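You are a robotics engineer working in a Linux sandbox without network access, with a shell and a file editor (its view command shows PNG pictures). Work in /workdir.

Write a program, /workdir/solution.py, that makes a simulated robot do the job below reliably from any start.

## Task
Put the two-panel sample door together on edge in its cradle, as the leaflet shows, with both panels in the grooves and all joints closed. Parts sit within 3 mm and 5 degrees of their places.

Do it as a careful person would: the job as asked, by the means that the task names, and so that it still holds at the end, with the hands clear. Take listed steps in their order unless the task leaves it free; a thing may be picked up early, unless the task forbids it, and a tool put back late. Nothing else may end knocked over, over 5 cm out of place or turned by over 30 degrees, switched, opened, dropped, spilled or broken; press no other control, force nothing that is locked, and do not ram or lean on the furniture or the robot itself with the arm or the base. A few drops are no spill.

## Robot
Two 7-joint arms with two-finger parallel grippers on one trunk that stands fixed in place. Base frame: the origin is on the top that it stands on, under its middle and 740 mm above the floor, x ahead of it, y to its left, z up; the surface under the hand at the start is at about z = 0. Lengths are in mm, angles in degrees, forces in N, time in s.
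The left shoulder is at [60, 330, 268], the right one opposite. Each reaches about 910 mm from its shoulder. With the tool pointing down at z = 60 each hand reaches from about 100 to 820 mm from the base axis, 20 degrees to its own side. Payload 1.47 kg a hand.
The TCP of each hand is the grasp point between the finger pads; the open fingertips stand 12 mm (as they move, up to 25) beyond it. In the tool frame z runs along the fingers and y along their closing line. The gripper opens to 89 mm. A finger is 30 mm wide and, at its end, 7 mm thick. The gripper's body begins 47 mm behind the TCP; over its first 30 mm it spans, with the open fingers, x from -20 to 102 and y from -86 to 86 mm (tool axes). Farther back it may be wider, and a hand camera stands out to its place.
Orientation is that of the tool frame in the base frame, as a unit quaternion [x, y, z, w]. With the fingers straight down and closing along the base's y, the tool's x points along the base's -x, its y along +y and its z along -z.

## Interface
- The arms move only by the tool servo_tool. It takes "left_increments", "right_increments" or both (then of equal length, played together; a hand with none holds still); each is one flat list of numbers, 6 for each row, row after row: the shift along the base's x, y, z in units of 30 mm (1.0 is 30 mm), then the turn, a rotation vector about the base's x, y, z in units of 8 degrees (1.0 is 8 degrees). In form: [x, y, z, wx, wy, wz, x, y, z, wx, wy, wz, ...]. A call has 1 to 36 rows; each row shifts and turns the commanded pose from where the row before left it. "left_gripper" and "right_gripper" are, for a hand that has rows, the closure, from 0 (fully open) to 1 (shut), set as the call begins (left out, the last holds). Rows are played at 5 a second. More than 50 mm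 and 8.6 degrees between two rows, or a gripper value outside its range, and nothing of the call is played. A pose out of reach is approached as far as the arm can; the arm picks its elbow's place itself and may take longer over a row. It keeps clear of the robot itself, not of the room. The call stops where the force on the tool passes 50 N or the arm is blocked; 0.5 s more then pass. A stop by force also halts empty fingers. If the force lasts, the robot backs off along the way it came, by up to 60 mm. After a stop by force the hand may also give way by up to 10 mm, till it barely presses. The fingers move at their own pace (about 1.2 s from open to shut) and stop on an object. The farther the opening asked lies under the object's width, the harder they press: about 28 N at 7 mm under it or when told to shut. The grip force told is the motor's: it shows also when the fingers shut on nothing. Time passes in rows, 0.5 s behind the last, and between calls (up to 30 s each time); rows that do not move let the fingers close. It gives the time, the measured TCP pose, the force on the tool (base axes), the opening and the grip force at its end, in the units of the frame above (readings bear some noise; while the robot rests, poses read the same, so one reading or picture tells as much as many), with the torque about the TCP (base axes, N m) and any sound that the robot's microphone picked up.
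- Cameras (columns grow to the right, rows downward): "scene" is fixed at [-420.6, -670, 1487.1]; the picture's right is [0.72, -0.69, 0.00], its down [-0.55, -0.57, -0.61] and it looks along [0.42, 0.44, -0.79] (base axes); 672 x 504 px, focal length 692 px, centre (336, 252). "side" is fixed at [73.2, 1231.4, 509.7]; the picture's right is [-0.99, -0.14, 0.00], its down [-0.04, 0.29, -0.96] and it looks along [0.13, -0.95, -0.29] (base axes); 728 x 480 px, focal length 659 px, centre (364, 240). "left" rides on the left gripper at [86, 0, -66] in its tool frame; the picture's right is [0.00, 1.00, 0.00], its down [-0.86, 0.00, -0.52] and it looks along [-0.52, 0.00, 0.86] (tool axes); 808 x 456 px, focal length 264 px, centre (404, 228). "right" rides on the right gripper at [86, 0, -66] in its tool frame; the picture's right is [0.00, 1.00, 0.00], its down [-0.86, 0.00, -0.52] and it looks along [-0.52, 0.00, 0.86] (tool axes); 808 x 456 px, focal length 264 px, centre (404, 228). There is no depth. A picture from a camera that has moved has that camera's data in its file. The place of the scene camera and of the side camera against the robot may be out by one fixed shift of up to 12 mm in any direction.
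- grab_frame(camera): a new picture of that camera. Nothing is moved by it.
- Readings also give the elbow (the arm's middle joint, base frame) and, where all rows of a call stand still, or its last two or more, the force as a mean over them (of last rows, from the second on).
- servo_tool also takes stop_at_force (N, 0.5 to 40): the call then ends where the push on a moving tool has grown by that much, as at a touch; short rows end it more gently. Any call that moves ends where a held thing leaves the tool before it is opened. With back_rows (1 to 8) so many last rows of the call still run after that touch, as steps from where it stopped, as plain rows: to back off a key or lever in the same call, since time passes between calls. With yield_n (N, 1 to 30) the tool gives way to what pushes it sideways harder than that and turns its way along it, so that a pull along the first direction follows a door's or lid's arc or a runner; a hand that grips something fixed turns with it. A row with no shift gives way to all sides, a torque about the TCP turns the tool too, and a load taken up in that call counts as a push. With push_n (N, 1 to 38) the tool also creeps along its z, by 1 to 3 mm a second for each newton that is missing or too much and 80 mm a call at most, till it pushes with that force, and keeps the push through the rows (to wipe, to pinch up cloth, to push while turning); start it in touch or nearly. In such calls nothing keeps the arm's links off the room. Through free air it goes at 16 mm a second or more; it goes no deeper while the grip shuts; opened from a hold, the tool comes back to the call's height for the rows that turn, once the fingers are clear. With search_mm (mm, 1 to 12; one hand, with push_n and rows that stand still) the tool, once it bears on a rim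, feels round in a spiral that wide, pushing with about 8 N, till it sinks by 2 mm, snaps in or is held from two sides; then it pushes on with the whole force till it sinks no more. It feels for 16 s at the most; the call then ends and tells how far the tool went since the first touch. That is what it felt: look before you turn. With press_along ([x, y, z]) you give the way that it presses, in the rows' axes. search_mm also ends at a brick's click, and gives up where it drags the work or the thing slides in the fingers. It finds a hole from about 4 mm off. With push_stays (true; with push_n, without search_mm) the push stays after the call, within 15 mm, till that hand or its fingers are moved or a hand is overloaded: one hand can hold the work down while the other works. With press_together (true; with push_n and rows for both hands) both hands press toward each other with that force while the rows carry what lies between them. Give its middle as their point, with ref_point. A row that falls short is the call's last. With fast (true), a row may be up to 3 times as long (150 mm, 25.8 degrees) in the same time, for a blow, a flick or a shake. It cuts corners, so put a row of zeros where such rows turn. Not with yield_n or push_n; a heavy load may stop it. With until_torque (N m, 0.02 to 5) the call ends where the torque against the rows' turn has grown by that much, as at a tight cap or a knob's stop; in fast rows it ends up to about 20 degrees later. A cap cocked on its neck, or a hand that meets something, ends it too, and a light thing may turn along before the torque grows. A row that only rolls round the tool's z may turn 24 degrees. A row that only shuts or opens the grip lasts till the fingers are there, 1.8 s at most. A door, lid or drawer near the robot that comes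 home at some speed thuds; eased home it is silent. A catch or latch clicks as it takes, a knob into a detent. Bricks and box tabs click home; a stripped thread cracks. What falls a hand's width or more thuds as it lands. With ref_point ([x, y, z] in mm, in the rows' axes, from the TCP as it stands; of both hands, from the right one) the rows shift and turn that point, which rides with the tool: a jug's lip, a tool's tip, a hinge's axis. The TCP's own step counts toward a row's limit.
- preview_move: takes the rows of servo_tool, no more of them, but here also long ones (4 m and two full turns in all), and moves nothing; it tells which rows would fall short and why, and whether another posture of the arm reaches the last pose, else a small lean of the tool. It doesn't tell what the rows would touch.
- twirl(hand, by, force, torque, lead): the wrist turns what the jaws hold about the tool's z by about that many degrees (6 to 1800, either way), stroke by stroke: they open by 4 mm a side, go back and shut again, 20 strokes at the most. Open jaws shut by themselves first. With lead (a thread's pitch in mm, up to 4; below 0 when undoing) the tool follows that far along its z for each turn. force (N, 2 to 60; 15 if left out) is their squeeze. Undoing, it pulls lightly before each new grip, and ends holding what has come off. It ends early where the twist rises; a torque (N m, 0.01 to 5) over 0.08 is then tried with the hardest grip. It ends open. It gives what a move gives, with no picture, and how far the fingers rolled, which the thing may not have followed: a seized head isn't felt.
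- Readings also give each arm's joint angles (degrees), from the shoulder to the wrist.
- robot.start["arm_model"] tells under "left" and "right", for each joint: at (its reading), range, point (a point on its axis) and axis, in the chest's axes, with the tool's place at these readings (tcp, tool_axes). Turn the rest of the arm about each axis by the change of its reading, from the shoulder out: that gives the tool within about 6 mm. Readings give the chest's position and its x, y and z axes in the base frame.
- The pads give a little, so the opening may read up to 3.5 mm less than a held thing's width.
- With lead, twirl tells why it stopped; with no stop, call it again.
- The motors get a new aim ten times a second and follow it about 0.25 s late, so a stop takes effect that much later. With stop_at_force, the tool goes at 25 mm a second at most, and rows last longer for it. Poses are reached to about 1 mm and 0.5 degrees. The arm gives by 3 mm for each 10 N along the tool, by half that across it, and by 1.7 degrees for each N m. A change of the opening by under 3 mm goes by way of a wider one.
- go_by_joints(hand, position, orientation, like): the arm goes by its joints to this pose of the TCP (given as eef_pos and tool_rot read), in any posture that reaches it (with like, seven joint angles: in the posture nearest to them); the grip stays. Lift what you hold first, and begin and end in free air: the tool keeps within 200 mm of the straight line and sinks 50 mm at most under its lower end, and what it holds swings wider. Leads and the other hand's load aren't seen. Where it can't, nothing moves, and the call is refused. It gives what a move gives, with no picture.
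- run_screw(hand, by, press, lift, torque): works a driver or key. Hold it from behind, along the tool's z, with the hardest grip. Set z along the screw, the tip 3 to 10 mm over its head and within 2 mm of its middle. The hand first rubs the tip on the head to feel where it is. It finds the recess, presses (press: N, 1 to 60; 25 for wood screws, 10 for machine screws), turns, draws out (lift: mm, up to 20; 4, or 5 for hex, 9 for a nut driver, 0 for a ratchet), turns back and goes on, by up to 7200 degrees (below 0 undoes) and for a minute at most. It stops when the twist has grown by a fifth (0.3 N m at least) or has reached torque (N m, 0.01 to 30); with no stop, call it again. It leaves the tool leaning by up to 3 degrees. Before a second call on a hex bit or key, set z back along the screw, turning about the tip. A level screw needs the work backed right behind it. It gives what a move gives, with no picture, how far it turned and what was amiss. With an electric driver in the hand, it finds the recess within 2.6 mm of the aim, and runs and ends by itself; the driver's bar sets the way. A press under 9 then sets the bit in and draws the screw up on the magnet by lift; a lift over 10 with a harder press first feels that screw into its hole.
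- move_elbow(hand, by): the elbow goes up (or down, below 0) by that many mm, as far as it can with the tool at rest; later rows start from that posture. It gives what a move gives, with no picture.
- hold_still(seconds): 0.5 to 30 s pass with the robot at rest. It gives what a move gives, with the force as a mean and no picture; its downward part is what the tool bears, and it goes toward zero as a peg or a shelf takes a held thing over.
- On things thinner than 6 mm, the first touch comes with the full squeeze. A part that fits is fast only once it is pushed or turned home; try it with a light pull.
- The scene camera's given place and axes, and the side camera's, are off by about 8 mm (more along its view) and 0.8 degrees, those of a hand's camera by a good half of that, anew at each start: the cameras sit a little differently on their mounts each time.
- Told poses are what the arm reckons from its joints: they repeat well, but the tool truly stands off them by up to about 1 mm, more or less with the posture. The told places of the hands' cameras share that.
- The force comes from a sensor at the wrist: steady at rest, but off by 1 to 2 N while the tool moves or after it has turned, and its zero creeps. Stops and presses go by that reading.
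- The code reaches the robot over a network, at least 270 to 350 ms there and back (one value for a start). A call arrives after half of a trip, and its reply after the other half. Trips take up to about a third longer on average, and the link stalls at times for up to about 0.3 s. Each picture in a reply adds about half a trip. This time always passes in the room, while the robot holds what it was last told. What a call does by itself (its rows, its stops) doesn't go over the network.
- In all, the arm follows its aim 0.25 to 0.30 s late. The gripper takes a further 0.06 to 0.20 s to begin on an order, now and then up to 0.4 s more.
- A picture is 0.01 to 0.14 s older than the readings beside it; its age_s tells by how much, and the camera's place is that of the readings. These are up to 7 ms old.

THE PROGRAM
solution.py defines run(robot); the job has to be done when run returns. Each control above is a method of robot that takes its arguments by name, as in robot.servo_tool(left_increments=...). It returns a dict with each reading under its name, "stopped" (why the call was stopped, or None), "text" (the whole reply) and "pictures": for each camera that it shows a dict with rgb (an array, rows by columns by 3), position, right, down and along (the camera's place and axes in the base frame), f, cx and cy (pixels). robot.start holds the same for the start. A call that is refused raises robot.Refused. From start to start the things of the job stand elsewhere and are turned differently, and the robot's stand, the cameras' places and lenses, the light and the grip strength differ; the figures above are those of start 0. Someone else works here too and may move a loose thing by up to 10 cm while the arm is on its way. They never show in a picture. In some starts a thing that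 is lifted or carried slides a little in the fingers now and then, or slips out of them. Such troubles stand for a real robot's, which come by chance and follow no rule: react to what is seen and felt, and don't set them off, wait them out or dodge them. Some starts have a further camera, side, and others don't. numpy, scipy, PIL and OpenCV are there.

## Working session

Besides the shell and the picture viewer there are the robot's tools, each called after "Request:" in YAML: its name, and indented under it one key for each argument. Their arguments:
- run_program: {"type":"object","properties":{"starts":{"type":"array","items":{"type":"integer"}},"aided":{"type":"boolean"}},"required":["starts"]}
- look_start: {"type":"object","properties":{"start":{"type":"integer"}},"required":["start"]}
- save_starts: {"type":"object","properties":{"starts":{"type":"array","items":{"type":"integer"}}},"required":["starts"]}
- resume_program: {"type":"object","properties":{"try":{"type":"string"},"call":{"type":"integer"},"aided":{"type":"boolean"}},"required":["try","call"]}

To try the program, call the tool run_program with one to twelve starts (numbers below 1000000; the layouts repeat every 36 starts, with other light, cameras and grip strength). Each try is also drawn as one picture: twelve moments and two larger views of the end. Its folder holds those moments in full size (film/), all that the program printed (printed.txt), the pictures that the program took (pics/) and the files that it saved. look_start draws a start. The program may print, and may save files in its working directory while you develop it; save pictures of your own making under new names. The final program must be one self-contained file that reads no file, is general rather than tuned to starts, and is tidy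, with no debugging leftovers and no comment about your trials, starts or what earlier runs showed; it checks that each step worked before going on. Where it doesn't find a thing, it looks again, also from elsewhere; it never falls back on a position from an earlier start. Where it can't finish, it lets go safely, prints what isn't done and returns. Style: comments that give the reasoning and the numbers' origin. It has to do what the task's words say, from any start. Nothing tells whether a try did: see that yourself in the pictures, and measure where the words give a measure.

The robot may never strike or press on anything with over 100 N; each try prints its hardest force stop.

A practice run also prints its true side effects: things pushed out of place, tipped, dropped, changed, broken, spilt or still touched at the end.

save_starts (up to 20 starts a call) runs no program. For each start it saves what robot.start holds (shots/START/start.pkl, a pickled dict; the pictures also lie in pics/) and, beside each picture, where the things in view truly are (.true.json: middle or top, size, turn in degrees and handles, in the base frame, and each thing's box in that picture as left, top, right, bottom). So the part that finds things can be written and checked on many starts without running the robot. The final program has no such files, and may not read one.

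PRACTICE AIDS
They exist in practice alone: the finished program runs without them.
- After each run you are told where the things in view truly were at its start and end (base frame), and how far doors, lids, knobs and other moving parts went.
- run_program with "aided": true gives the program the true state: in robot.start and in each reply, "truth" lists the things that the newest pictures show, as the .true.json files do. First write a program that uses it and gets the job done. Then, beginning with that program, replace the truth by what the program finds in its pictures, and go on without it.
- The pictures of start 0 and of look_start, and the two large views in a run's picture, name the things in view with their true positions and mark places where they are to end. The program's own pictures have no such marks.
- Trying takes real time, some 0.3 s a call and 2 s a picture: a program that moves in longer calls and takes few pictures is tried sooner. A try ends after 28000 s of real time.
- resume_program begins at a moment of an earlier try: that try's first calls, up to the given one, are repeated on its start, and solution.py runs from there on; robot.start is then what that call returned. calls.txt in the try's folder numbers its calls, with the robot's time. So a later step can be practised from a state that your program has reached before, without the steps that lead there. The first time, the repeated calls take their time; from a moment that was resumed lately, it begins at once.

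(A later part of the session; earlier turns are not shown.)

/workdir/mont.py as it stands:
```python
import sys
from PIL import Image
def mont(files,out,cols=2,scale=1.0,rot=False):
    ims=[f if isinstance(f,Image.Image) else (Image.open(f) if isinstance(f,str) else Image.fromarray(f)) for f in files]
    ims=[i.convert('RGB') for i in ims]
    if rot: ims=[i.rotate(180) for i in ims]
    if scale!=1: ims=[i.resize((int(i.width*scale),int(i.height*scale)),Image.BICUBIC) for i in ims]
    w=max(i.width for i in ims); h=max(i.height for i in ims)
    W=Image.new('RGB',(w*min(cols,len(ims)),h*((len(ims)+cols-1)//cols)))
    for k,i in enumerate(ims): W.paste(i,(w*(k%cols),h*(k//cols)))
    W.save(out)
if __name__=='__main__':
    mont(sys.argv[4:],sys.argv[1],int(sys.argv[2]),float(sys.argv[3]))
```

```bash
cd /workdir && cat src/6_grasp.py src/7_job.py src/9_dev.py build.py
```

```text
# ----------------------------------------------------------------------------------------------
# Grasps. A grasp is the tool's pose in the part's frame. One is picked that suits both where
# the part lies and where it has to go: a flat rail, say, is taken with the tool leaning by
# 45 degrees, and stands upright once the tool leans by 45 degrees the other way.
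# ----------------------------------------------------------------------------------------------

LIFT = 70           # straight way up from a grasp, and down to one
PAD = grid(np.linspace(-15, 15, 7), [0], np.linspace(-36, 0, 9))      # from the fingertip

Transfer = namedtuple("Transfer", "cost hand grasp width goal rise pick place")
Stroke = namedtuple("Stroke", "opening joints")     # the fingers and the arm above a grasp


@cache
def grasps_of(shape):
    """Grasps with enough of the pads on the part, as arrays: poses, widths and costs."""
    half = shape.boxes[0][1]
    long = half.argmax()
    own = Room([(pose(FAR * EZ), *box) for box in shape.boxes])     # far above the Room's table
    found = []
    for closing in np.flatnonzero(2 * half < FULL_OPENING - 20):
        spans = [np.linspace(*both(0.8 * size), 15 if size > 100 else 11) for size in half]
        spans[closing] = [0]
        axis, width = np.eye(3)[closing], 2 * half[closing]
        for angle, side in itertools.product(range(0, 360, 15), both(1)):
            along = turn(axis, angle) @ np.eye(3)[long]
            at_tips = pose(grid(*spans), np.c_[np.cross(side * axis, along), side * axis, along])
            pads, tools = carry(at_tips, PAD), at_tips @ pose(-fingertip(width) * EZ)
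            touching = (np.abs(pads) < half).all(-1)
            good = (touching.mean(1) > 0.18) & (own.gap(moved(shifted(tools, FAR * EZ), PALM_BALLS)) > 8)
            if closing:     # across the width, the pads must bear on both lips of a groove
                good &= (touching & (pads[..., 0] > 5.5)).any(1) & (touching & (pads[..., 0] < -5.5)).any(1)
            middle = (pads * touching[..., None]).sum(1) / (touching.sum(1, keepdims=True) + 1e-9)
            costs = 2 * np.maximum(0, 0.7 - touching.mean(1)) + length(middle) / 70
            found.append((tools[good], np.full(good.sum(), width), costs[good]))
    return [np.concatenate(column) for column in zip(*found)]


def raised(tools, by):
    """Tool poses lifted as straight up as the plane of their pads allows."""
    closing = tools[..., :3, 1]
    return pose(by * unit(EZ - closing * closing[..., 2:])) @ tools


def finger_room(room, tools, width):
    """For grasp poses: the best opening to come and go with, and the least gap that it leaves."""
    holding = room.gap(moved(tools, hand_balls(width)), 10)
    plays, gaps = np.array([12, 7, 4]), []
    for play in plays:
        way = np.array([raised(tools, by) for by in (0, 15, 35, LIFT)])
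        gap = room.gap(moved(way, hand_balls(width + 2 * play)), 10).min(0)
        gaps.append(np.minimum(np.minimum(gap, holding), play - 1) + play / 50)
    return width + 2 * plays[np.argmax(gaps, 0)], np.max(gaps, 0)


def plan_transfer(bench, part, goal, rise, hands=None):
    """The best way to take a part to a goal pose, onto which it comes straight down from
    `rise` above; None if no grasp suits both."""
    grasps, widths, costs = grasps_of(part.shape)
    room, options = bench.room([part]), []
    for twin, width in itertools.product(part.shape.twins, np.unique(widths)):
        picks, places = part.pose @ grasps, goal @ twin @ grasps
        # The tool must point down by 25 degrees or more, or the wrist would meet the table.
        index = np.flatnonzero((widths == width) & (np.maximum(picks, places)[:, 2, 2] < -0.42))
        if not len(index):
            continue
        (opening, gap), (release, release_gap) = (finger_room(room, tools[index], width)
                                                  for tools in (picks, places))
        gap = np.minimum(gap, release_gap)
        total = costs[index] + 1.5 / np.maximum(gap, 0.1) + 4 + 2 * (picks + places)[index, 2, 2]
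        best = {}       # for each direction of the tool, the best place on the part
        for i in np.argsort(total):
            if gap[i] > 1.7:
                best.setdefault(grasps[index[i], :3, :3].tobytes(),
                                (total[i], grasps[index[i]], width, goal @ twin, opening[i], release[i]))
        options += best.values()
    planners = {hand: hand.planner([PARKED], [part]) for hand in hands or bench.hands}
    best = None
    for cost, grasp, width, end, opening, release in sorted(options, key=lambda entry: entry[0]):
        if best and cost + 0.5 > best.cost:
            break
        pick, place = part.pose @ grasp, end @ grasp
        for hand, planner in planners.items():
            planner.tool_balls = hand_balls(opening)
            first = planner.stroke([raised(pick, LIFT), pick])
            second = first and planner.stroke([shifted(place, rise * EZ), place], first[1])
            if second and (best is None or cost + first[0] + second[0] < best.cost):
                best = Transfer(cost + first[0] + second[0], hand, grasp, width, end, rise,
                                Stroke(opening, first[1]), Stroke(release, second[1]))
    return best


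def lies_over(upper, lower):
    """Whether one body would be in the way if another were lifted."""
    for by in (4, 8, 12, 18, 25, 35, 50):
        relative = inverse(upper.pose) @ shifted(lower.pose, by * EZ)
        if (upper.shape.holds(carry(relative, lower.shape.points), -1.5).any()
                or lower.shape.holds(carry(inverse(relative), upper.shape.points), -1.5).any()):
            return True
    return False
# ----------------------------------------------------------------------------------------------
# The job.
# ----------------------------------------------------------------------------------------------

# A place in the door: the part's pose in the cradle's frame, and how far above that it first
# meets anything. They are listed in the leaflet's order.
Seat = namedtuple("Seat", "name shape pose travel")
STILE_TOP = CRADLE_FLOOR + 2 * HALF_WIDE
RAIL_HEIGHT, PANEL_HEIGHT = STILE_TOP + SHOULDER, STILE_TOP - GROOVE_DEPTH + HALF_PANEL[2]
TENON = TENON_TIP - SHOULDER
PANEL_TRAVEL = GROOVE_DEPTH + SHOULDER + TENON_TIP
SEATS = [
    Seat("bottom stile", STILE, pose((STILE_TOP - HALF_WIDE) * EZ), CHEEK_TOP - CRADLE_FLOOR),
    Seat("middle rail", TWIN_RAIL, pose(RAIL_HEIGHT * EZ), TENON),
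    Seat("right end rail", END_RAIL, pose((0, -RAIL_PITCH, RAIL_HEIGHT)), TENON),
    Seat("left end rail", END_RAIL, pose((0, RAIL_PITCH, RAIL_HEIGHT), turn(EZ, 180)), TENON),
    Seat("left panel", PANEL, pose((0, RAIL_PITCH / 2, PANEL_HEIGHT)), PANEL_TRAVEL),
    Seat("right panel", PANEL, pose((0, -RAIL_PITCH / 2, PANEL_HEIGHT)), PANEL_TRAVEL),
    Seat("top stile", STILE, pose((RAIL_HEIGHT + SHOULDER + HALF_WIDE) * EZ, turn(EY, 180)), TENON)]
HOVER, ARRIVAL = 12, 45     # heights above first contact for measuring, and for the arm's arrival


def misfit(part, goal):
    """How far a part is from a goal pose, or from a half turn of it that is as good."""
    return min((apart(part.pose, goal @ twin) for twin in part.shape.twins),
               key=lambda entry: entry[1])


class Job:
    def __init__(self, robot):
        self.bench = Bench(robot)

    def goal(self, seat):
        return self.bench.cradle.pose @ seat.pose

    def occupant(self, seat):
        """The part that sits in a seat, within the task's 3 mm and 5 degrees."""
        for part in self.bench.having(seat.shape):
            distance, angle = misfit(part, self.goal(seat))
            if distance < 2.6 and angle < 4:
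                return part
        return None

    def seated(self):
        return [part for part in map(self.occupant, SEATS) if part]

    def loose(self):
        seated = self.seated()
        return [part for part in self.bench.parts() if part not in seated]

    def uppermost(self, part):
        """The part itself, or the top one of those that lie on it."""
        for _ in SEATS:
            over = [other for other in self.loose() if other is not part
                    and lies_over(other, part) and not lies_over(part, other)]
            if not over:
                break
            part = over[0]
        return part

    def advance(self, seat):
        """Do the next thing toward filling a seat."""
        bench = self.bench
        if bench.having(RAIL):
            bench.tell_rails_apart()
        candidates = [part for part in self.loose() if part.shape is seat.shape]
        if not candidates:
            raise Lost(bench.cradle.place)
        # The groove of the right stile already points the right way.
        candidates.sort(key=lambda part: (self.uppermost(part) is not part)
                        - 2 * (part.shape is STILE) * part.pose[2, 2] * seat.pose[2, 2])
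        wanted = candidates[0]
        in_cradle = [part for part in self.loose() if part is not wanted and
                     (np.abs(carry(inverse(bench.cradle.pose), part.points())[:, :2])
                      < (HALF_THICK + 8, STILE_END + 8)).all(1).any()]
        part = self.uppermost((in_cradle + [wanted])[0])
        log("== advance", seat.name, NAMES[part.shape], part.place, "wanted" if part is wanted else "in the way", "t", bench.state["t"])  # DEV
        bench.inspect(part)
        plan = part is wanted and plan_transfer(bench, part, self.goal(seat), seat.travel + ARRIVAL)
        if plan:
            self.pick(part, plan)
            self.insert(part, plan, seat)
        else:
            plan = self.plan_aside(part, seat if part is wanted else None)
            self.pick(part, plan)
            self.set_down(part, plan)

    def resting_poses(self, part):
        """Poses of a part on free stretches of the table, the handiest first."""
        bench = self.bench
        if part.shape is STILE and abs(part.pose[2, 2]) > 0.5:
            rest = pose(HALF_WIDE * EZ, turn(EY, 180 * (part.pose[2, 2] < 0)))
        else:
            rest = pose(part.shape.high[0] * EZ, turn(EY, 90))
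        low, high = bench.extent
        spots = grid(np.arange(150, high[0], 40), np.arange(low[1], high[1], 40), [0])
        poses = pose(spots[:, None], turn(EZ, np.arange(0, 360, 45))).reshape(-1, 4, 4) @ rest
        balls = moved(poses, part_balls(part.shape))
        robot = np.concatenate([MAST_BALLS[:4]] + [hand.arm.column[:1] for hand in bench.hands])
        gaps = np.min([bench.room([part]).gap(balls, table=False), ball_gap(balls, robot) - 60,
                       (balls[..., :2] - low).min((1, 2)) - 30,
                       (high - balls[..., :2]).min((1, 2)) - 30], 0)
        reach = np.min([np.abs(length(poses[:, :2, 3] - hand.arm.shoulder[:2]) - 400)
                        for hand in bench.hands], 0)
        costs = (reach / 150 + length(poses[:, :3, 3] - part.place) / 300 - gaps / 20
                 + bench.random.random(len(poses)) / 2)
        return poses[gaps > 25][np.argsort(costs[gaps > 25])]

    def plan_aside(self, part, seat):
        """A transfer to a free place, from which the part can go to its seat if one is given."""
        start = part.pose
        for where in self.resting_poses(part)[:40]:
            plan = plan_transfer(self.bench, part, where, LIFT)
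            if plan and seat:
                part.pose = plan.goal
                onward = plan_transfer(self.bench, part, self.goal(seat), seat.travel + ARRIVAL)
                part.pose, plan = start, onward and plan
            if plan:
                return plan
        raise Trouble("a part lies where no grasp gets it")

    def confirm(self, hand, part):
        """Make sure by one picture that nobody has moved the part."""
        view = hand.snap()
        trial = Body(part.shape, part.pose)
        others = [body for body in self.bench.bodies if body is not part]
        fit([view], {trial: np.array([1, 1, 1, 0.3, 0.3, 0.3]) / 3}, others, (6, 4, 3, 2))
        shown, expected = support([view], trial, others)
        log("  confirm", round(shown), expected, difference(part.pose, trial.pose))  # DEV
        if expected > 20 and (shown < 0.4 * expected or apart(part.pose, trial.pose)[0] > 4):
            self.bench.bodies.remove(part)
            raise Lost(part.place)

    def pick(self, part, plan):
        hand, tool = plan.hand, part.pose @ plan.grasp
        log("  pick", hand.name, "cost", plan.cost, "tcp", plan.grasp[:3, 3], "z", plan.grasp[:3, 2], "width", plan.width, plan.pick.opening, plan.place.opening)  # DEV
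        hand.other.park()
        hand.open_to(plan.pick.opening)
        hand.travel(plan.pick.joints)
        self.confirm(hand, part)
        if hand.slide(tool, 5, stop_at_force=8) and apart(hand.tool, tool)[0] > 3:
            raise Trouble("the fingers met something on their way down")
        self.confirm(hand, part)
        hand.open_to(plan.width - 12)
        if not -5 < hand.opening - plan.width < 2:
            raise Trouble("the fingers didn't close on the part")
        hand.held, hand.grip = part, inverse(hand.tool) @ part.pose
        hand.grip[1, 3] = 0     # the fingers centre it
        for other in self.loose():
            if other is not part and lies_over(other, part):
                # One's tenon is caught in the other's groove: draw them apart first.
                away = unit((part.place - other.place) * (1, 1, 0))
                hand.slide(shifted(hand.aim, 14 * away + 0.5 * EZ), 4, stop_at_force=8)
        if hand.slide(raised(hand.aim, LIFT), 10):
            raise Trouble("the part didn't come up freely")
        self.check_hold(hand, plan.width)

    def check_hold(self, hand, width):
        if not -5 < hand.opening - width < 2 or hand.opening < 1.5:
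            raise Trouble("the part has slipped out of the fingers")

    def measure_held(self, hand, watched):
        """Find the held part in fresh pictures, and against the cradle where that shows."""
        bench, part = self.bench, hand.held
        views = [hand.snap()] + ([hand.other.snap()] if watched else [])
        part.pose = hand.tool @ hand.grip
        # The pads leave it three ways to slide: along their faces, and about their normal.
        closing = np.abs(hand.grip[1, :3])
        spread = np.r_[np.where(closing > 0.5, 0.4, 6), np.where(closing > 0.5, 6, 0.3)]
        others = [body for body in bench.bodies if body is not part]
        seen = find_near(views, part.shape, part.pose, others, spread, inverse(hand.grip)[:3, 3])
        if seen is None:
            raise Trouble("the held part doesn't show where it should")
        part.pose = seen.pose
        left = fit(views, {part: spread}, bench.bodies, (3, 2, 1.5, 1.5), anchors=[bench.cradle])
        log("  held", len(views), "moved", difference(hand.tool @ hand.grip, part.pose), "share", seen.share, "left", left[part], *[v.tweak for v in views])  # DEV
        hand.grip = inverse(hand.tool) @ part.pose

    def bring_watcher(self, hand, goal):
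        """Send the other hand's camera to see the held part along the pads' normal, which is
        how a slide shows best. Returns whether it found a place."""
        way = hand.arm.follow(hand.joints, goal @ inverse(hand.grip))
        postures = [hand.joints] + ([] if way is None else list(way[::-3]))
        target = ((hand.tool @ hand.grip)[:3, 3] + goal[:3, 3]) / 2 - 30 * EZ
        target[2] = max(target[2], 50)
        ways = [bearing(azimuth, up) for azimuth in range(0, 360, 15) for up in (15, 30, 45)]
        eyes = [(3 - 3 * abs(way @ hand.tool[:3, 1]) + distance / 150, target + distance * way)
                for way in ways for distance in (250, 320, 400, 500)]
        vantage = hand.other.vantage(target, eyes, hand.other.planner(postures))
        if vantage:
            hand.other.travel(vantage[1])
        log("  watcher", vantage and vantage[0], (hand.other.tool @ hand.other.camera.mount)[:3, 3] - target)  # DEV
        return vantage is not None

    def insert(self, part, plan, seat):
        bench, hand = self.bench, plan.hand
        hand.travel(plan.place.joints)
        watched = self.bring_watcher(hand, plan.goal)
        hover = shifted(plan.goal, (seat.travel + HOVER) * EZ)
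        hand.slide(hover @ inverse(hand.grip), 5, stop_at_force=6)
        for attempt in range(8):
            self.check_hold(hand, plan.width)
            self.measure_held(hand, watched)
            distance, angle = apart(part.pose, hover)
            hand.slide(hover @ inverse(hand.grip), 4)
            if distance > 5 or angle > 2:
                continue
            home = plan.goal @ inverse(hand.grip)
            hand.slide(shifted(home, -4 * EZ), 2.5, stop_at_force=10)
            log("  inserted", difference(home, hand.tool))  # DEV
            if hand.tool[2, 3] - home[2, 3] < 1.5:
                break
            hand.slide(hover @ inverse(hand.grip), 8)
        else:
            raise Trouble(f"the {seat.name} doesn't go in")
        self.release(hand, plan.place.opening, plan.goal)
        views = [hand.snap()] + ([hand.other.snap()] if watched else [])
        fit(views, {part: LOOSE / 10}, bench.bodies, (4, 3, 2, 1.5), anchors=[bench.cradle])
        log("  seated", difference(plan.goal, part.pose), support(views, part, bench.bodies))  # DEV

    def release(self, hand, opening, where):
        hand.open_to(opening)
        hand.held.pose, hand.held = where, None
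        hand.slide(raised(hand.aim, LIFT), 12)

    def set_down(self, part, plan):
        hand = plan.hand
        hand.travel(plan.place.joints)
        self.check_hold(hand, plan.width)
        self.measure_held(hand, False)
        home = plan.goal @ inverse(hand.grip)
        hand.slide(shifted(home, 25 * EZ), 10)
        hand.slide(shifted(home, -2 * EZ), 2.5, stop_at_force=5)
        self.release(hand, plan.place.opening, plan.goal)

    def run(self):
        bench = self.bench
        bench.survey()
        bench.search([])
        for _ in range(14):
            seat = next((seat for seat in SEATS if not self.occupant(seat)), None)
            if seat is None:
                break
            try:
                self.advance(seat)
            except Lost as lost:
                log("LOST", lost.place)  # DEV
                for hand in bench.hands:
                    if hand.tool[2, 3] < 200:
                        hand.slide(raised(hand.aim, LIFT), 12)
                bench.search([lost.place])
        for hand in bench.hands:
            hand.park()


def run(robot):
    robot = Spy(robot)  # DEV
    try:
        Job(robot).run()
    except Trouble as trouble:
        print(trouble)
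        log("TROUBLE", trouble)
import pickle, time, os
np.set_printoptions(precision=2, suppress=True, linewidth=200)
_T0 = time.time()
_LOG = {"file": None}


def log(*a):
    text = " ".join("%.2f" % x if isinstance(x, (float, np.floating)) else str(x) for x in a)
    if os.environ.get("OFFLINE"):
        print(text)
        return
    with open("log.txt", "a") as f:
        f.write("[c%d p%d t%d u%d] %s\n" % (_LOG.get("call", 0), _LOG.get("pic", -1), _LOG.get("t", 0), time.process_time(), " ".join(text.split())))


def record(*a):
    if os.environ.get("OFFLINE"):
        return
    def slim(x):
        if isinstance(x, dict):
            return {k: v for k, v in x.items() if k not in ("rgb", "pictures", "text")}
        return x
    with open("record.pkl", "ab") as f:
        pickle.dump([slim(x) for x in a], f)


VERBOSE = False
NAMES = {CRADLE: "cradle", BLOCK: "block", RACK: "rack", LEAFLET: "leaflet", STILE: "stile", PANEL: "panel", RAIL: "rail", END_RAIL: "endrail", TWIN_RAIL: "twin"}
GROOVE_LOG = []
_SEEN = {}


class Spy:
    def __init__(self, robot):
        self.robot, self.start, self.Refused, self.count = robot, robot.start, robot.Refused, 0
        record("start", robot.start, {h: {k: v for k, v in robot.start["pictures"][h].items() if k != "rgb"} for h in ("left", "right")})

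    def __getattr__(self, name):
        def call(**arguments):
            reply = getattr(self.robot, name)(**arguments)
            self.count += 1
            _LOG["call"], _LOG["t"] = self.count, reply.get("t", _LOG.get("t", 0))
            if name == "grab_frame":
                _LOG["pic"] = _LOG.get("pic", -1) + 1
                record("truth", _LOG["pic"], reply.get("truth"))
            return reply
        return call


def watch(bench, control):
    extra = {k: v for k, v in bench.state.items() if "sound" in k or "hear" in k}
    if extra or bench.state["stopped"]:
        log("    text", extra, bench.state["text"][:260].replace("\n", " "))
import sys,glob,re
final='final' in sys.argv
extra=[a for a in sys.argv[1:] if a.endswith('.py')]
parts=[open(f).read().rstrip('\n') for f in sorted(glob.glob('/workdir/src/*.py')) if not (final and f.endswith('dev.py'))]
text='\n\n\n'.join(parts)+'\n'
if final: text=''.join(l for l in text.splitlines(True) if not l.rstrip().endswith('# DEV'))
else: open('/workdir/lib.py','w').write(text)
for e in extra: text+='\n\n'+open(e).read()
if 'lib' not in sys.argv: open('/workdir/solution.py','w').write(text)
compile(text,'solution.py','exec')
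```

```bash
cd /workdir && cat src/2_vision.py
```

```text
# ----------------------------------------------------------------------------------------------
# Vision. Straight edges are matched between pictures into lines in space, the known shapes are
# tried along these lines, and the best tries are fitted to the edges to a fraction of a pixel.
# ----------------------------------------------------------------------------------------------

# Spreads (three shifts, three turns) that the fits allow. The first two are the robot's own
# figures for a camera's mount and for the tool's true place against the told one.
MOUNT_SPREAD = np.array([4, 4, 6, 0.5, 0.5, 0.5])
VIEW_SPREAD = np.array([0.5, 0.5, 0.5, 0.08, 0.08, 0.08])
LOOSE = np.array([30, 30, 30, 20, 20, 20.0])
UPRIGHT = np.array([30, 30, 0.02, 0.01, 0.01, 20])


def told_pose(picture):
    axes = Rotation.from_matrix(np.c_[picture["right"], picture["down"], picture["along"]])
    return pose(picture["position"], axes.as_matrix())


class Camera:
    """A hand's camera: its told place in the tool frame and the error of that place."""

    def __init__(self, picture, tool):
        self.mount = inverse(tool) @ told_pose(picture)
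        self.error, self.table_warmth = np.zeros(6), 0

    def tool_pose(self, eye, target, roll):
        """The tool's pose for a look at the target, which then shows 8 degrees above the
        picture's middle, away from the fingers."""
        along = unit(target - eye)
        right = unit(np.cross(along, EX + 0.01 * EY))
        axes = np.c_[right, np.cross(along, right), along] @ turn(EZ, roll) @ turn(EX, -8)
        return pose(eye, axes) @ inverse(self.mount)


class View:
    """One picture with its camera's pose. robot_balls mark what the robot itself covers."""

    def __init__(self, camera, picture, robot_balls):
        self.camera, self.told, self.tweak = camera, told_pose(picture), np.zeros(6)
        self.focal, self.centre = picture["f"], np.array([picture["cx"], picture["cy"]]) - 0.5
        self.rgb = np.ascontiguousarray(picture["rgb"], np.uint8)
        self.size = np.array(self.rgb.shape[1::-1])
        self.robot_balls = robot_balls

    @property
    def pose(self):
        return self.told @ nudge(self.camera.error + self.tweak)

    @property
    def eye(self):
        return self.pose[:3, 3]

    def rays(self, pixels):
        flat = (pixels - self.centre) / self.focal
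        return unit(np.concatenate([flat, np.ones_like(flat[..., :1])], -1)) @ self.pose[:3, :3].T

    def project(self, points):
        """Pixels of points; those behind the camera land far outside the picture."""
        where = self.pose
        local = (points - where[:3, 3]) @ where[:3, :3]
        return self.centre + self.focal * local[..., :2] / np.maximum(local[..., 2:], 1e-3)

    def cells(self, pixels):
        """Array indices of pixels. Those outside fall on the rim, which is not usable."""
        whole = (pixels + 0.5).clip(0, self.size - 1).astype(int)
        return whole[..., 1], whole[..., 0]

    @cached_property
    def usable(self):
        """The pixels that the robot doesn't cover, less a rim."""
        coarse = np.stack(np.meshgrid(*[np.arange(1.5, n, 4) for n in self.size]), -1)
        rays, covered = self.rays(coarse), np.zeros(coarse.shape[:2], np.uint8)
        for offset, radius in zip(self.robot_balls[:, :3] - self.eye, self.robot_balls[:, 3] + 2):
            if length(offset) > radius + 15:        # not the balls round this very camera
                covered |= rays @ offset > np.sqrt(offset @ offset - radius ** 2)
        covered = cv2.morphologyEx(covered, cv2.MORPH_CLOSE, np.ones((3, 3)))
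        return np.pad(cv2.resize(covered, self.size.tolist())[3:-3, 3:-3] == 0, 3)

    @cached_property
    def warmth(self):
        """Red against blue, which tells the kit from the blue table in light and shade alike."""
        red, _, blue = cv2.split(cv2.blur(self.rgb, (3, 3)).astype(np.float32))
        return (red - blue) / (red + blue + 10)

    @cached_property
    def nearness(self):
        """For eight directions of an edge, how near each pixel is to such an edge (0 to 255)."""
        smooth = cv2.GaussianBlur(self.rgb, (0, 0), 0.7)
        rows, columns = np.nonzero(cv2.Canny(smooth, 40, 90, L2gradient=True))
        slope = (cv2.Sobel(smooth, cv2.CV_32F, 0, 1) - 1j * cv2.Sobel(smooth, cv2.CV_32F, 1, 0))
        double_angle = np.angle((slope[rows, columns] ** 2).sum(1), deg=True)
        maps = []
        for direction in range(0, 360, 45):
            alike = np.abs(wrap(double_angle - direction)) < 45
            canvas = np.ones(self.usable.shape, np.uint8)
            canvas[rows[alike], columns[alike]] = 0
            maps.append(255 * np.exp(-(cv2.distanceTransform(canvas, cv2.DIST_L2, 3) / 2.2) ** 2))
        return np.array(maps, np.uint8)

    @cached_property
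    def strokes(self):
        """End pixels of the straight edges in brightness and in colour."""
        channels = self.rgb[..., 1], (self.warmth * 250 + 110).clip(0, 255).astype(np.uint8)
        found = [cv2.createLineSegmentDetector().detect(c.copy())[0] for c in channels]
        ends = np.concatenate([f for f in found if f is not None] + [np.zeros((0, 1, 4))])
        ends = ends.reshape(-1, 2, 2)
        return ends[(length(ends[:, 1] - ends[:, 0]) > 18) & self.usable[self.cells(ends.mean(1))]]

    def edginess(self, points, tangents):
        """How well edges through points in space show here (0 to 1), and which are in view."""
        pixels = self.project(points)
        way = self.project(points + tangents) - pixels
        direction = np.round(np.arctan2(way[..., 1], way[..., 0]) * 8 / np.pi).astype(int) % 8
        cells = self.cells(pixels)
        return self.nearness[(direction, *cells)] / 255, self.usable[cells]

    def visible(self, body, bodies):
        """Indices of the body's edge points that nothing known hides."""
        shape, eye = body.shape, self.eye[None]
        index = np.flatnonzero(self.usable[self.cells(self.project(body.points()))])
        points = carry(body.pose, shape.points + 0.2 * shape.outward)
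        for other in [body] + [other for other in bodies if other is not body]:
            back = inverse(other.pose)
            index = index[~other.shape.hides(carry(back, eye)[0], carry(back, points[index]))]
        return index

    def offsets(self, body, index, reach):
        """Look across the body's edges for the picture's, up to `reach` pixels to each side.

        Returns the offsets, their weights (0 where no edge shows) and the directions looked in.
        """
        points = carry(body.pose, body.shape.points[index])
        pixels = self.project(points)
        way = unit(self.project(points + body.shape.tangents[index] @ body.pose[:3, :3].T) - pixels)
        across, steps = way[:, ::-1] * (1, -1), np.arange(-reach - 1, reach + 1.1, 0.5)
        profile = 0
        for aside in (-1, 0, 1):
            spots = (pixels + aside * way)[:, None] + steps[:, None] * across[:, None]
            profile = profile + cv2.remap(self.rgb, spots.astype(np.float32), None,
                                          cv2.INTER_CUBIC, borderMode=cv2.BORDER_REPLICATE) / 3
        # Slopes count against the brightness there, so that edges in the shade weigh as much.
        slope = length(profile[:, 2:] - profile[:, :-2]) * 200 / (profile.mean((1, 2)) + 20)[:, None]
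        before, here, after, steps = slope[:, :-2], slope[:, 1:-1], slope[:, 2:], steps[2:-2]
        # Above 50 grey levels a pixel every edge is as good as another, so the nearest wins.
        merit = ((here > before) & (here >= after)) * here.clip(0, 50) * np.exp(-(steps / reach) ** 2)
        best = np.arange(len(index)), merit.argmax(1)
        bend = np.minimum(before - 2 * here + after, -1e-6)
        weights = ((here[best] - 10) / 25).clip(0, 1) * (merit[best] > 0)    # grain stays under 10
        return (steps[best[1]] + ((before - after) / bend / 4)[best]) * (weights > 0), weights, across


def calibrate(views):
    """First estimate of the cameras' mounts: rays to the same spot in two pictures must meet."""
    sift, rays = cv2.SIFT_create(1500, contrastThreshold=0.02), []
    spots = [sift.detectAndCompute(cv2.cvtColor(view.rgb, cv2.COLOR_RGB2GRAY),
                                   view.usable.astype(np.uint8)) for view in views]
    for (a, (keys_a, looks_a)), (b, (keys_b, looks_b)) in itertools.combinations(zip(views, spots), 2):
        if min(len(keys_a), len(keys_b)) > 1 and 60 < length(a.eye - b.eye) < 550:
            pairs = np.array([(keys_a[best.queryIdx].pt, keys_b[best.trainIdx].pt) for best, second
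                              in cv2.BFMatcher().knnMatch(looks_a, looks_b, 2)
                              if best.distance < 0.8 * second.distance]).reshape(-1, 2, 2)
            rays.append((a, b, pairs - 0.25))       # SIFT's pixels are a quarter off
    cameras = list(dict.fromkeys(view.camera for view in views))

    def misses(errors):
        for camera, error in zip(cameras, errors.reshape(-1, 6)):
            camera.error = error * MOUNT_SPREAD
        pixels = [errors / 3]
        for a, b, pairs in rays:
            base, ray_b = unit(b.eye - a.eye), b.rays(pairs[:, 1])
            normal_a, normal_b = np.cross(base, a.rays(pairs[:, 0])), np.cross(base, ray_b)
            pixels.append(a.focal * (normal_a * ray_b).sum(1)
                          / np.hypot(length(normal_a), length(normal_b)))
        return np.concatenate(pixels)

    errors = np.zeros(6 * len(cameras))
    for tolerance in (3, 0.5):
        errors = least_squares(misses, errors, loss="cauchy", f_scale=tolerance, max_nfev=15).x
    log("calibrated", (np.abs(misses(errors)) < 0.5).sum(), len(misses(errors)), *[c.error for c in cameras])  # DEV
    misses(errors)
    for camera in cameras:
        # The table is the bluest thing in view, whatever the camera's colour cast.
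        camera.table_warmth = np.median([np.percentile(view.warmth, 15)
                                         for view in views if view.camera is camera])
    for view in views:
        del view.usable     # it was drawn for the uncorrected camera


def fit(views, spreads, bodies, reaches, anchors=(), cameras=()):
    """Move bodies till their edges lie on the pictures' (Gauss-Newton, one step for each reach).

    spreads: the bodies to move, each with how far it may be off, in its own axes.
    bodies: all that may hide them. anchors: bodies that stay, and so pin down the views, which
    may then shift a little. cameras: those whose mounts are fitted too.
    Returns the spread that is left of each moved body.
    """
    movers = {**spreads, **dict.fromkeys(cameras, MOUNT_SPREAD),
              **dict.fromkeys(views if anchors or cameras else (), VIEW_SPREAD)}
    slots = {mover: np.arange(6) + 6 * i for i, mover in enumerate(movers)}
    prior = np.concatenate(list(movers.values())) ** -2.0
    origins = {body: body.pose for body in spreads}
    drift = np.concatenate([np.zeros(6 * len(spreads))] + [camera.error for camera in cameras]
                           + [view.tweak for view in views if view in slots])
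    sights = [(view, body, view.visible(body, bodies))
              for view in views for body in [*spreads, *anchors]]
    for reach in reaches:
        normal, pull = np.diag(prior), -prior * drift
        for view, body, index in sights:
            if len(index) < 3:
                continue
            offsets, weights, across = view.offsets(body, index, reach)
            weights = weights / (1 + (3 * offsets / reach) ** 2) ** 2
            relative, points = inverse(view.pose) @ body.pose, body.shape.points[index]
            local = carry(relative, points)
            rate = np.c_[across, -(across * local[:, :2]).sum(1) / local[:, 2]]
            rate *= view.focal / local[:, 2:]       # pixels for each mm, in the camera's axes
            by_view = -np.c_[rate, np.radians(np.cross(local, rate))]
            rate = rate @ relative[:3, :3]
            rates = {body: np.c_[rate, np.radians(np.cross(points, rate))],
                     view: by_view, view.camera: by_view}
            jacobian = np.hstack([rates[mover] for mover in rates if mover in slots])
            slot = np.concatenate([slots[mover] for mover in rates if mover in slots])
            normal[np.ix_(slot, slot)] += jacobian.T @ (jacobian * weights[:, None])
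            pull[slot] += jacobian.T @ (weights * offsets)
        drift = drift + np.linalg.solve(normal, pull)
        for mover, slot in slots.items():
            if mover in origins:
                mover.pose = origins[mover] @ nudge(drift[slot])
            elif mover in cameras:
                mover.error = drift[slot]
            else:
                mover.tweak = drift[slot]
    left = np.sqrt(np.diag(inverse(normal)))
    return {body: left[slots[body]] for body in spreads}


def support(views, body, bodies):
    """How many of the body's edge points show in the pictures, and how many should."""
    shown = expected = 0
    for view in views:
        index = view.visible(body, bodies)
        if len(index):
            offsets, weights, _ = view.offsets(body, index, 1.5)
            shown += (np.minimum(4 * weights, 1) * np.exp(-(offsets / 0.9) ** 4)).sum()
            expected += len(index)
    return shown, expected


def lines_in_space(views):
    """End points of the straight edges on which three views or more agree, the best first."""
    found = []
    for view in views:
        ends, tries = view.rays(view.strokes), []
        normals = unit(np.cross(ends[:, 0], ends[:, 1]))
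        for other in views:
            if not 40 < length(other.eye - view.eye) < 600:
                continue
            # A stroke and its camera span a plane; two such planes cut in the edge itself.
            theirs = other.rays(other.strokes)
            planes = unit(np.cross(theirs[:, 0], theirs[:, 1]))
            depths = (planes @ (other.eye - view.eye)) / (ends @ planes.T + 1e-9)
            heights = view.eye[2] + depths * ends[..., 2:]
            i, j = np.nonzero(((heights > -3) & (heights < 280) & (depths > 60)).all(1)
                              & (np.abs(normals @ planes.T) < 0.985))
            lines = view.eye + depths[i, :, j][..., None] * ends[i]
            way = theirs[j, 1] - theirs[j, 0]
            shares = np.einsum("nek,nk->ne", unit(lines - other.eye) - theirs[j, :1], way)
            shares = np.sort(shares, 1) / (way * way).sum(1, keepdims=True)
            overlap = np.ptp(shares.clip(0, 1), axis=1) / np.maximum(1, np.ptp(shares, axis=1))
            keep = (overlap > 0.4) & (np.abs(length(lines[:, 1] - lines[:, 0]) - 235) < 200)
            tries.append((i[keep], lines[keep]))
        if not tries:
            continue
        stroke, lines = map(np.concatenate, zip(*tries))
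        points = np.linspace(lines[:, 0], lines[:, 1], 8, axis=1)
        tangents, merit = unit(lines[:, 1:] - lines[:, :1]), 0
        for other in views:
            shows, in_view = other.edginess(points, tangents)
            merit = merit + (shows * in_view).mean(1) ** 3 - 0.15 * in_view.mean(1)
        order = np.argsort(-merit)
        best = order[np.unique(stroke[order], return_index=True)[1]]
        found += [(merit[i], lines[i], view.eye) for i in best if merit[i] > 1.3]
    found.sort(key=lambda entry: -entry[0] * np.sqrt(length(entry[1][1] - entry[1][0])))
    rest, distinct = np.reshape([(*line, eye) for _, line, eye in found], (-1, 3, 3)), []
    while len(rest):
        # A better line accounts for every stroke that it runs along in that stroke's picture.
        (a, b, _), rest = rest[0], rest[1:]
        distinct.append((a, b))
        eyes = rest[:, 2:]
        ends, ray_a, ray_b = unit(rest[:, :2] - eyes), unit(a - eyes), unit(b - eyes)
        aside = np.abs((ends * unit(np.cross(ray_a, ray_b))).sum(-1)).max(1)
        along = length(ends - (ray_a + ray_b) / 2) / length(ray_b - ray_a)
        rest = rest[(aside * views[0].focal > 2) | (along.max(1) > 0.9)]
    return np.reshape(distinct, (-1, 2, 3))


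def coloured_like(views, shape, points):
    """For sets of points in space, the share of their sightings that has the shape's colour.

    Against the table, wood is warmer by 0.17 to 0.38, primer and paper by 0.12 to 0.24.
    """
    least, most = (0.08, 0.29) if shape in (PANEL, LEAFLET) else (0.13, 1)
    fitting = seen = 0
    for view in views:
        cells = view.cells(view.project(points))
        warmth, usable = view.warmth[cells] - view.camera.table_warmth, view.usable[cells]
        fitting = fitting + (usable & (warmth > least) & (warmth < most)).sum(-1)
        seen = seen + usable.sum(-1)
    return fitting / np.maximum(seen, 2 * points.shape[-2])


def poses_along(shape, line):
    """Poses in which one of the shape's ridges runs along a line, in steps of about 7 mm."""
    def frame(ends):
        way = unit(ends[1] - ends[0])
        side = unit(np.cross(EZ + 1e-6 * EX, way))
        return pose(ends[0], np.c_[way, side, np.cross(way, side)])

    rolls = np.arange(0, 360, 3 if shape is PANEL else 9)
    if shape in FIXTURES:
        level = np.c_[line[:, :2], [line[:, 2].mean()] * 2]
        line, rolls = level, rolls[:int(length(level - line).max() < 3)]
    found = [np.zeros((0, 4, 4))]
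    for ridge in shape.ridges:
        whole, seen = length(ridge[1] - ridge[0]), length(line[1] - line[0])
        if 0.3 * whole < seen < whole + 10:
            slides = np.linspace(3, seen - whole - 3, int((whole - seen + 10) / 7) + 2)
            steps = pose(slides[:, None, None] * EX, turn(EX, rolls)).reshape(-1, 4, 4)
            found.append(frame(line) @ steps @ inverse(frame(ridge)))
    found = np.concatenate(found)
    if shape in FIXTURES:
        found = found[np.abs(found[:, 2, 3]) < 7]
        found[:, 2, 3] = 0
    return found


def likeness(views, shape, poses):
    """Quick scores of a stack of poses: the share of the sketch that lies on edges."""
    points, tangents, shows = shape.sketch
    points, tangents = carry(poses, points), tangents @ np.swapaxes(poses[:, :3, :3], 1, 2)
    shown = expected = 0
    for view in views:
        cell = (4 * unit(view.eye - points) @ poses[:, :3, :3] + 4.5).astype(int) @ (81, 9, 1)
        edginess, in_view = view.edginess(points, tangents)
        in_view &= shows[cell, np.arange(points.shape[1])]
        shown, expected = shown + (edginess * in_view).sum(1), expected + in_view.sum(1)
    return shown / (expected + 20)


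def sunk(body, bodies, depth):
    """Whether a body would reach that deep into the table or into another body."""
    def enters(a, b):
        local = carry(inverse(b.pose) @ a.pose, np.r_[a.shape.points, a.shape.points / 2])
        if b.shape in RAILS:        # grooves and mortises may well hold something
            local = local[np.abs(local[:, 1]) < HALF_WIDE - GROOVE_DEPTH - depth]
        elif b.shape is STILE:
            local = local[local[:, 2] < -depth]
        return any(((local > low + depth) & (local < high - depth)).all(1).sum() > 1
                   for low, high in b.shape.boxes)

    return body.points()[:, 2].min() < -depth - 1 or any(
        enters(body, other) or enters(other, body)
        or (other.shape is body.shape is PANEL and length(body.place - other.place) < 25)
        for other in bodies if other is not body)


def best_along(views, line, shape, bodies):
    """Quick scores and poses of the best few tries of a shape along a line."""
    middle = line.mean(0)
    views = [view for view in views if view.usable[view.cells(view.project(middle))]]
    views = sorted(views, key=lambda view: length(view.eye - middle))[:7]
    core = grid(*np.linspace(shape.low, shape.high, 5)[[1, 3]].T)
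    if shape is LEAFLET:
        core = (shape.corners + shape.corners.mean(0)) / 2
    poses = poses_along(shape, line)
    poses = poses[(poses[:, 2, :3] @ shape.corners.T).min(1) + poses[:, 2, 3] > -6]
    poses = poses[coloured_like(views, shape, carry(poses, core)) > 0.65]
    for body in bodies:
        if length(body.points() - middle).min() < 200:
            poses = poses[~body.shape.holds(carry(inverse(body.pose) @ poses, core)).any(1)]
    if not len(poses):
        return []
    scores = likeness(views, shape, poses)
    return [(scores[i], poses[i]) for i in np.argsort(-scores)[:4]]


def best_fit(views, shape, poses, bodies, spread):
    """Fit a shape from each of some poses; the body that explains most edges, if any does.

    A true pose shows 0.6 to 0.9 of its edges. A panel's faint sides show less, and so does
    the rack while the panels in it aren't known.
    """
    least = {RACK: 0.3, PANEL: 0.42}.get(shape, 0.5)
    best, most = None, 15
    for where in poses:
        body = Body(shape, where)
        for reaches in ((5, 4, 3), (2, 1.5, 1.5)):
            fit(views, {body: spread}, bodies, reaches)
        shown, expected = support(views, body, bodies)
        body.share = shown / (expected + 1)
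        if shown - least * expected > most and not sunk(body, bodies, 2.5):
            best, most = body, shown - least * expected
    return best


def distinct(shape, poses, count, by):
    """The first few of some poses that put the shape at least so far from one another."""
    kept = []
    for where in poses:
        corners = carry(where @ np.array(shape.twins), grid(*zip(shape.low, shape.high)))
        if all(length(corners - other).max(1).min() > by for _, other in kept):
            kept.append((where, corners[0]))
            if len(kept) == count:
                break
    return [where for where, _ in kept]


def find(views, lines, shape, bodies, most=1):
    """Up to `most` bodies of a shape that aren't among the known ones, the surest first."""
    points = np.linspace(lines[:, 0], lines[:, 1], 5, axis=1)
    fresh, tries, found = coloured_like(views, shape, points) > 0.15, {}, []
    while len(found) < most:
        known = bodies + found
        for body in known:
            margin = 12 if body.shape is LEAFLET else 2
            fresh &= body.shape.holds(carry(inverse(body.pose), points), margin).mean(1) < 0.7
        for i in np.flatnonzero(fresh):
            if i not in tries and sum(bool(tries[j]) for j in tries if fresh[j]) < 40:
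                tries[i] = best_along(views, lines[i], shape, known)
        ranked = sorted(itertools.chain(*tries.values()), key=lambda entry: -entry[0])
        poses = (where for _, where in ranked if not sunk(Body(shape, where), found, 4))
        body = best_fit(views, shape, distinct(shape, poses, 10, 6), known,
                        UPRIGHT if shape in FIXTURES else LOOSE)
        if body is None:
            break
        found.append(body)
    return found


def find_near(views, shape, guess, bodies, spread, pivot=(0, 0, 0)):
    """The body at about a guessed pose, or None. spread: how far it may be off, in its own
    axes, where it turns about the pivot."""
    random, pivot, pool = np.random.default_rng(0), pose(pivot), guess[None]
    for scale in (1, 0.4, 0.15):
        steps = pivot @ nudge(random.normal(size=(400, 6)) * spread * scale) @ inverse(pivot)
        pool = np.r_[pool, pool[np.arange(400) % len(pool)] @ steps]
        pool = pool[np.argsort(-likeness(views, shape, pool))]
        pool = np.array(distinct(shape, pool, 8, 2))
    return best_fit(views, shape, [guess, *pool[:3]], bodies, 3 * np.array(spread, float))


def groove_signs(views, body, bodies):
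    """Evidence for (above 0) or against a groove in each narrow side of a rail or stile.

    Across a plain side the brightness runs evenly; a groove breaks it by a fifth or more.
    """
    wide, long = (EZ, EY) if body.shape is STILE else (EY, EZ)
    across = np.linspace(-6, 6, 9)
    signs = np.zeros(2)
    for view, (i, side) in itertools.product(views, enumerate(both(1))):
        local = (side * (HALF_WIDE + 0.3) * wide + np.linspace(-55, 55, 23)[:, None, None] * long
                 + across[:, None] * EX)
        points = carry(body.pose, local)
        pixels = view.project(points)
        shows = view.usable[view.cells(pixels)].ravel()
        for other in bodies:
            back = inverse(other.pose)
            shows &= ~other.shape.hides(carry(back, view.eye[None])[0],
                                        carry(back, points.reshape(-1, 3)))
        rows = shows.reshape(-1, 9).all(1)
        (u, v), (du, dv) = unit(pixels[12, 4] - pixels[10, 4]), pixels[11, -1] - pixels[11, 0]
        breadth = abs(u * dv - v * du)      # under 4 pixels, blur mixes the side with the rest
        if rows.sum() > 5 and breadth > 4:
            profile = cv2.remap(view.rgb[..., 0], pixels[rows].astype(np.float32), None,
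                                cv2.INTER_LINEAR).mean(0)
            uneven = np.ptp(profile - np.linspace(*profile[[0, -1]], 9)) / profile.mean()
            GROOVE_LOG.append((i, breadth, uneven, profile, rows.mean()))  # DEV
            signs[i] += rows.mean() * min(1, (breadth - 4) / 4) * np.clip(uneven / 0.14 - 1, -1, 1)
    return signs
```

```bash
cd /workdir && cat data.py t5.py
```

```text
import os; os.environ['OFFLINE']='1'; os.environ.setdefault('OMP_NUM_THREADS','1'); os.environ.setdefault('OPENBLAS_NUM_THREADS','1')
import glob,json,pickle,time,sys
from PIL import Image
from lib import *
from mont import mont
cv2.setNumThreads(1)
def records(d):
    out=[]
    with open(d+'/record.pkl','rb') as f:
        while True:
            try: out.append(pickle.load(f))
            except EOFError: return out
def survey_dir(s): return sorted(glob.glob(f'/workdir/runs/00[6-9]_start{s}'))[0]
def load(d):
    R=records(d); st=R[0][1]
    cams={h:Camera(R[0][2][h],pose(st[h+'_eef_pos'],Rotation.from_quat(st[h+'_tool_rot']).as_matrix())) for h in ('left','right')}
    files=[f for f in sorted(glob.glob(d+'/pics/*.png')) if '000_' not in f and ('left' in f or 'right' in f)]
    views=[]
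    for r,f in zip([r for r in R if r[0]=='view'],files):
        p=dict(r[2]); p['rgb']=np.array(Image.open(f).convert('RGB'))
        v=View(cams[r[1]],p,r[3]); v.state=r[4]; v.file=f; v.hand=r[1]; views.append(v)
    return cams,views,R
def truth(s):
    th={}
    for f in sorted(glob.glob(f'/workdir/shots/{s%36}/pics/*.true.json')):
        for t in json.load(open(f))['things']: th[(t['name'],tuple(t['centre']))]=t
    return list(th.values())
def true_cradle(s):
    p=max([t['centre'] for t in truth(s) if 'primed' in t['name']])
    return np.array([round((p[0]-65)/25)*25,round((p[1]+320)/10)*10,0.])
def draw(v,bodies,z=1,lines=(),mask=False):
    im=cv2.resize(v.rgb,None,fx=z,fy=z,interpolation=cv2.INTER_CUBIC)
    if mask: im[cv2.resize(v.usable.astype(np.uint8),None,fx=z,fy=z)==0,1]=160
    for b in bodies:
        for u in v.project(b.points()[v.visible(b,bodies)]):
            cv2.circle(im,tuple(int(round(x)) for x in (u+.5)*z-.5),0 if z<2 else 1,(255,0,0),-1)
    for l in lines:
        u=((v.project(l)+.5)*z-.5).clip(-1e4,1e4).round().astype(int)
        cv2.line(im,tuple(u[0].tolist()),tuple(u[1].tolist()),(255,0,255),1)
    return im
from data import *
import lib
from multiprocessing import Pool
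SH={v:k for k,v in NAMES.items()}
class R:
    Refused=Exception
def setup(s):
    r=R(); r.start=pickle.load(open(f'shots/{s}/start.pkl','rb')); job=Job(r); b=job.bench
    cams,views,_=load(survey_dir(s)); F,E=pickle.load(open(f'meas/found{s}.pkl','rb')); T=truth(s)
    for h in cams: cams[h].error=E[h]; cams[h].table_warmth=np.median([np.percentile(v.warmth,15) for v in views if v.hand==h])
    b.bodies=[Body(SH[n],p) for n,p in F if n!='panel']; b.cradle=b.bodies[0]; b.cradle.pose=pose(b.cradle.place)
    b.bodies+=[Body(PANEL,pose(t['centre'])) for t in T if 'primed' in t['name']]
    for p in b.having(RAIL): p.shape=TWIN_RAIL if 'twin' in min(T,key=lambda t:length(t['centre']-p.place))['name'] else END_RAIL
    b.overview=views; b.fence_in()
    return job
def one(s):
    job=setup(s); b=job.bench; t0=time.time()
    o='%2d %s'%(s,(b.extent-b.cradle.place[:2]).ravel().round())
    for seat in SEATS:
        c=[p for p in job.loose() if p.shape is seat.shape]
        if not c: continue
        p=min(c,key=lambda p:-(p.shape is STILE)*p.pose[2,2]*seat.pose[2,2])
        u=job.uppermost(p); o+=' |'
        try:
            if u is not p:
                pl=job.plan_aside(u,None); u.pose=pl.goal; o+=' clear'
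            pl=plan_transfer(b,p,job.goal(seat),seat.travel+ARRIVAL)
            if not pl:
                pl=job.plan_aside(p,seat); p.pose=pl.goal; o+=' VIA'
                pl=plan_transfer(b,p,job.goal(seat),seat.travel+ARRIVAL)
            o+=' %s%.1f %d/%d@%d'%(pl.hand.name[0],pl.cost,np.degrees(np.arccos(-(p.pose@pl.grasp)[2,2])),np.degrees(np.arccos(-(pl.goal@pl.grasp)[2,2]))+.5,pl.grasp[1 if p.shape in (STILE,PANEL) else 2,3])
        except Trouble as e: o+=' FAIL%s'%p.place.round()
        p.pose=job.goal(seat)
    return o+' %ds'%(time.time()-t0)
if __name__=='__main__':
  with Pool(2) as p:
    for r in p.imap(one,[int(a) for a in sys.argv[1:]] or range(36)): print(r,flush=True)
```

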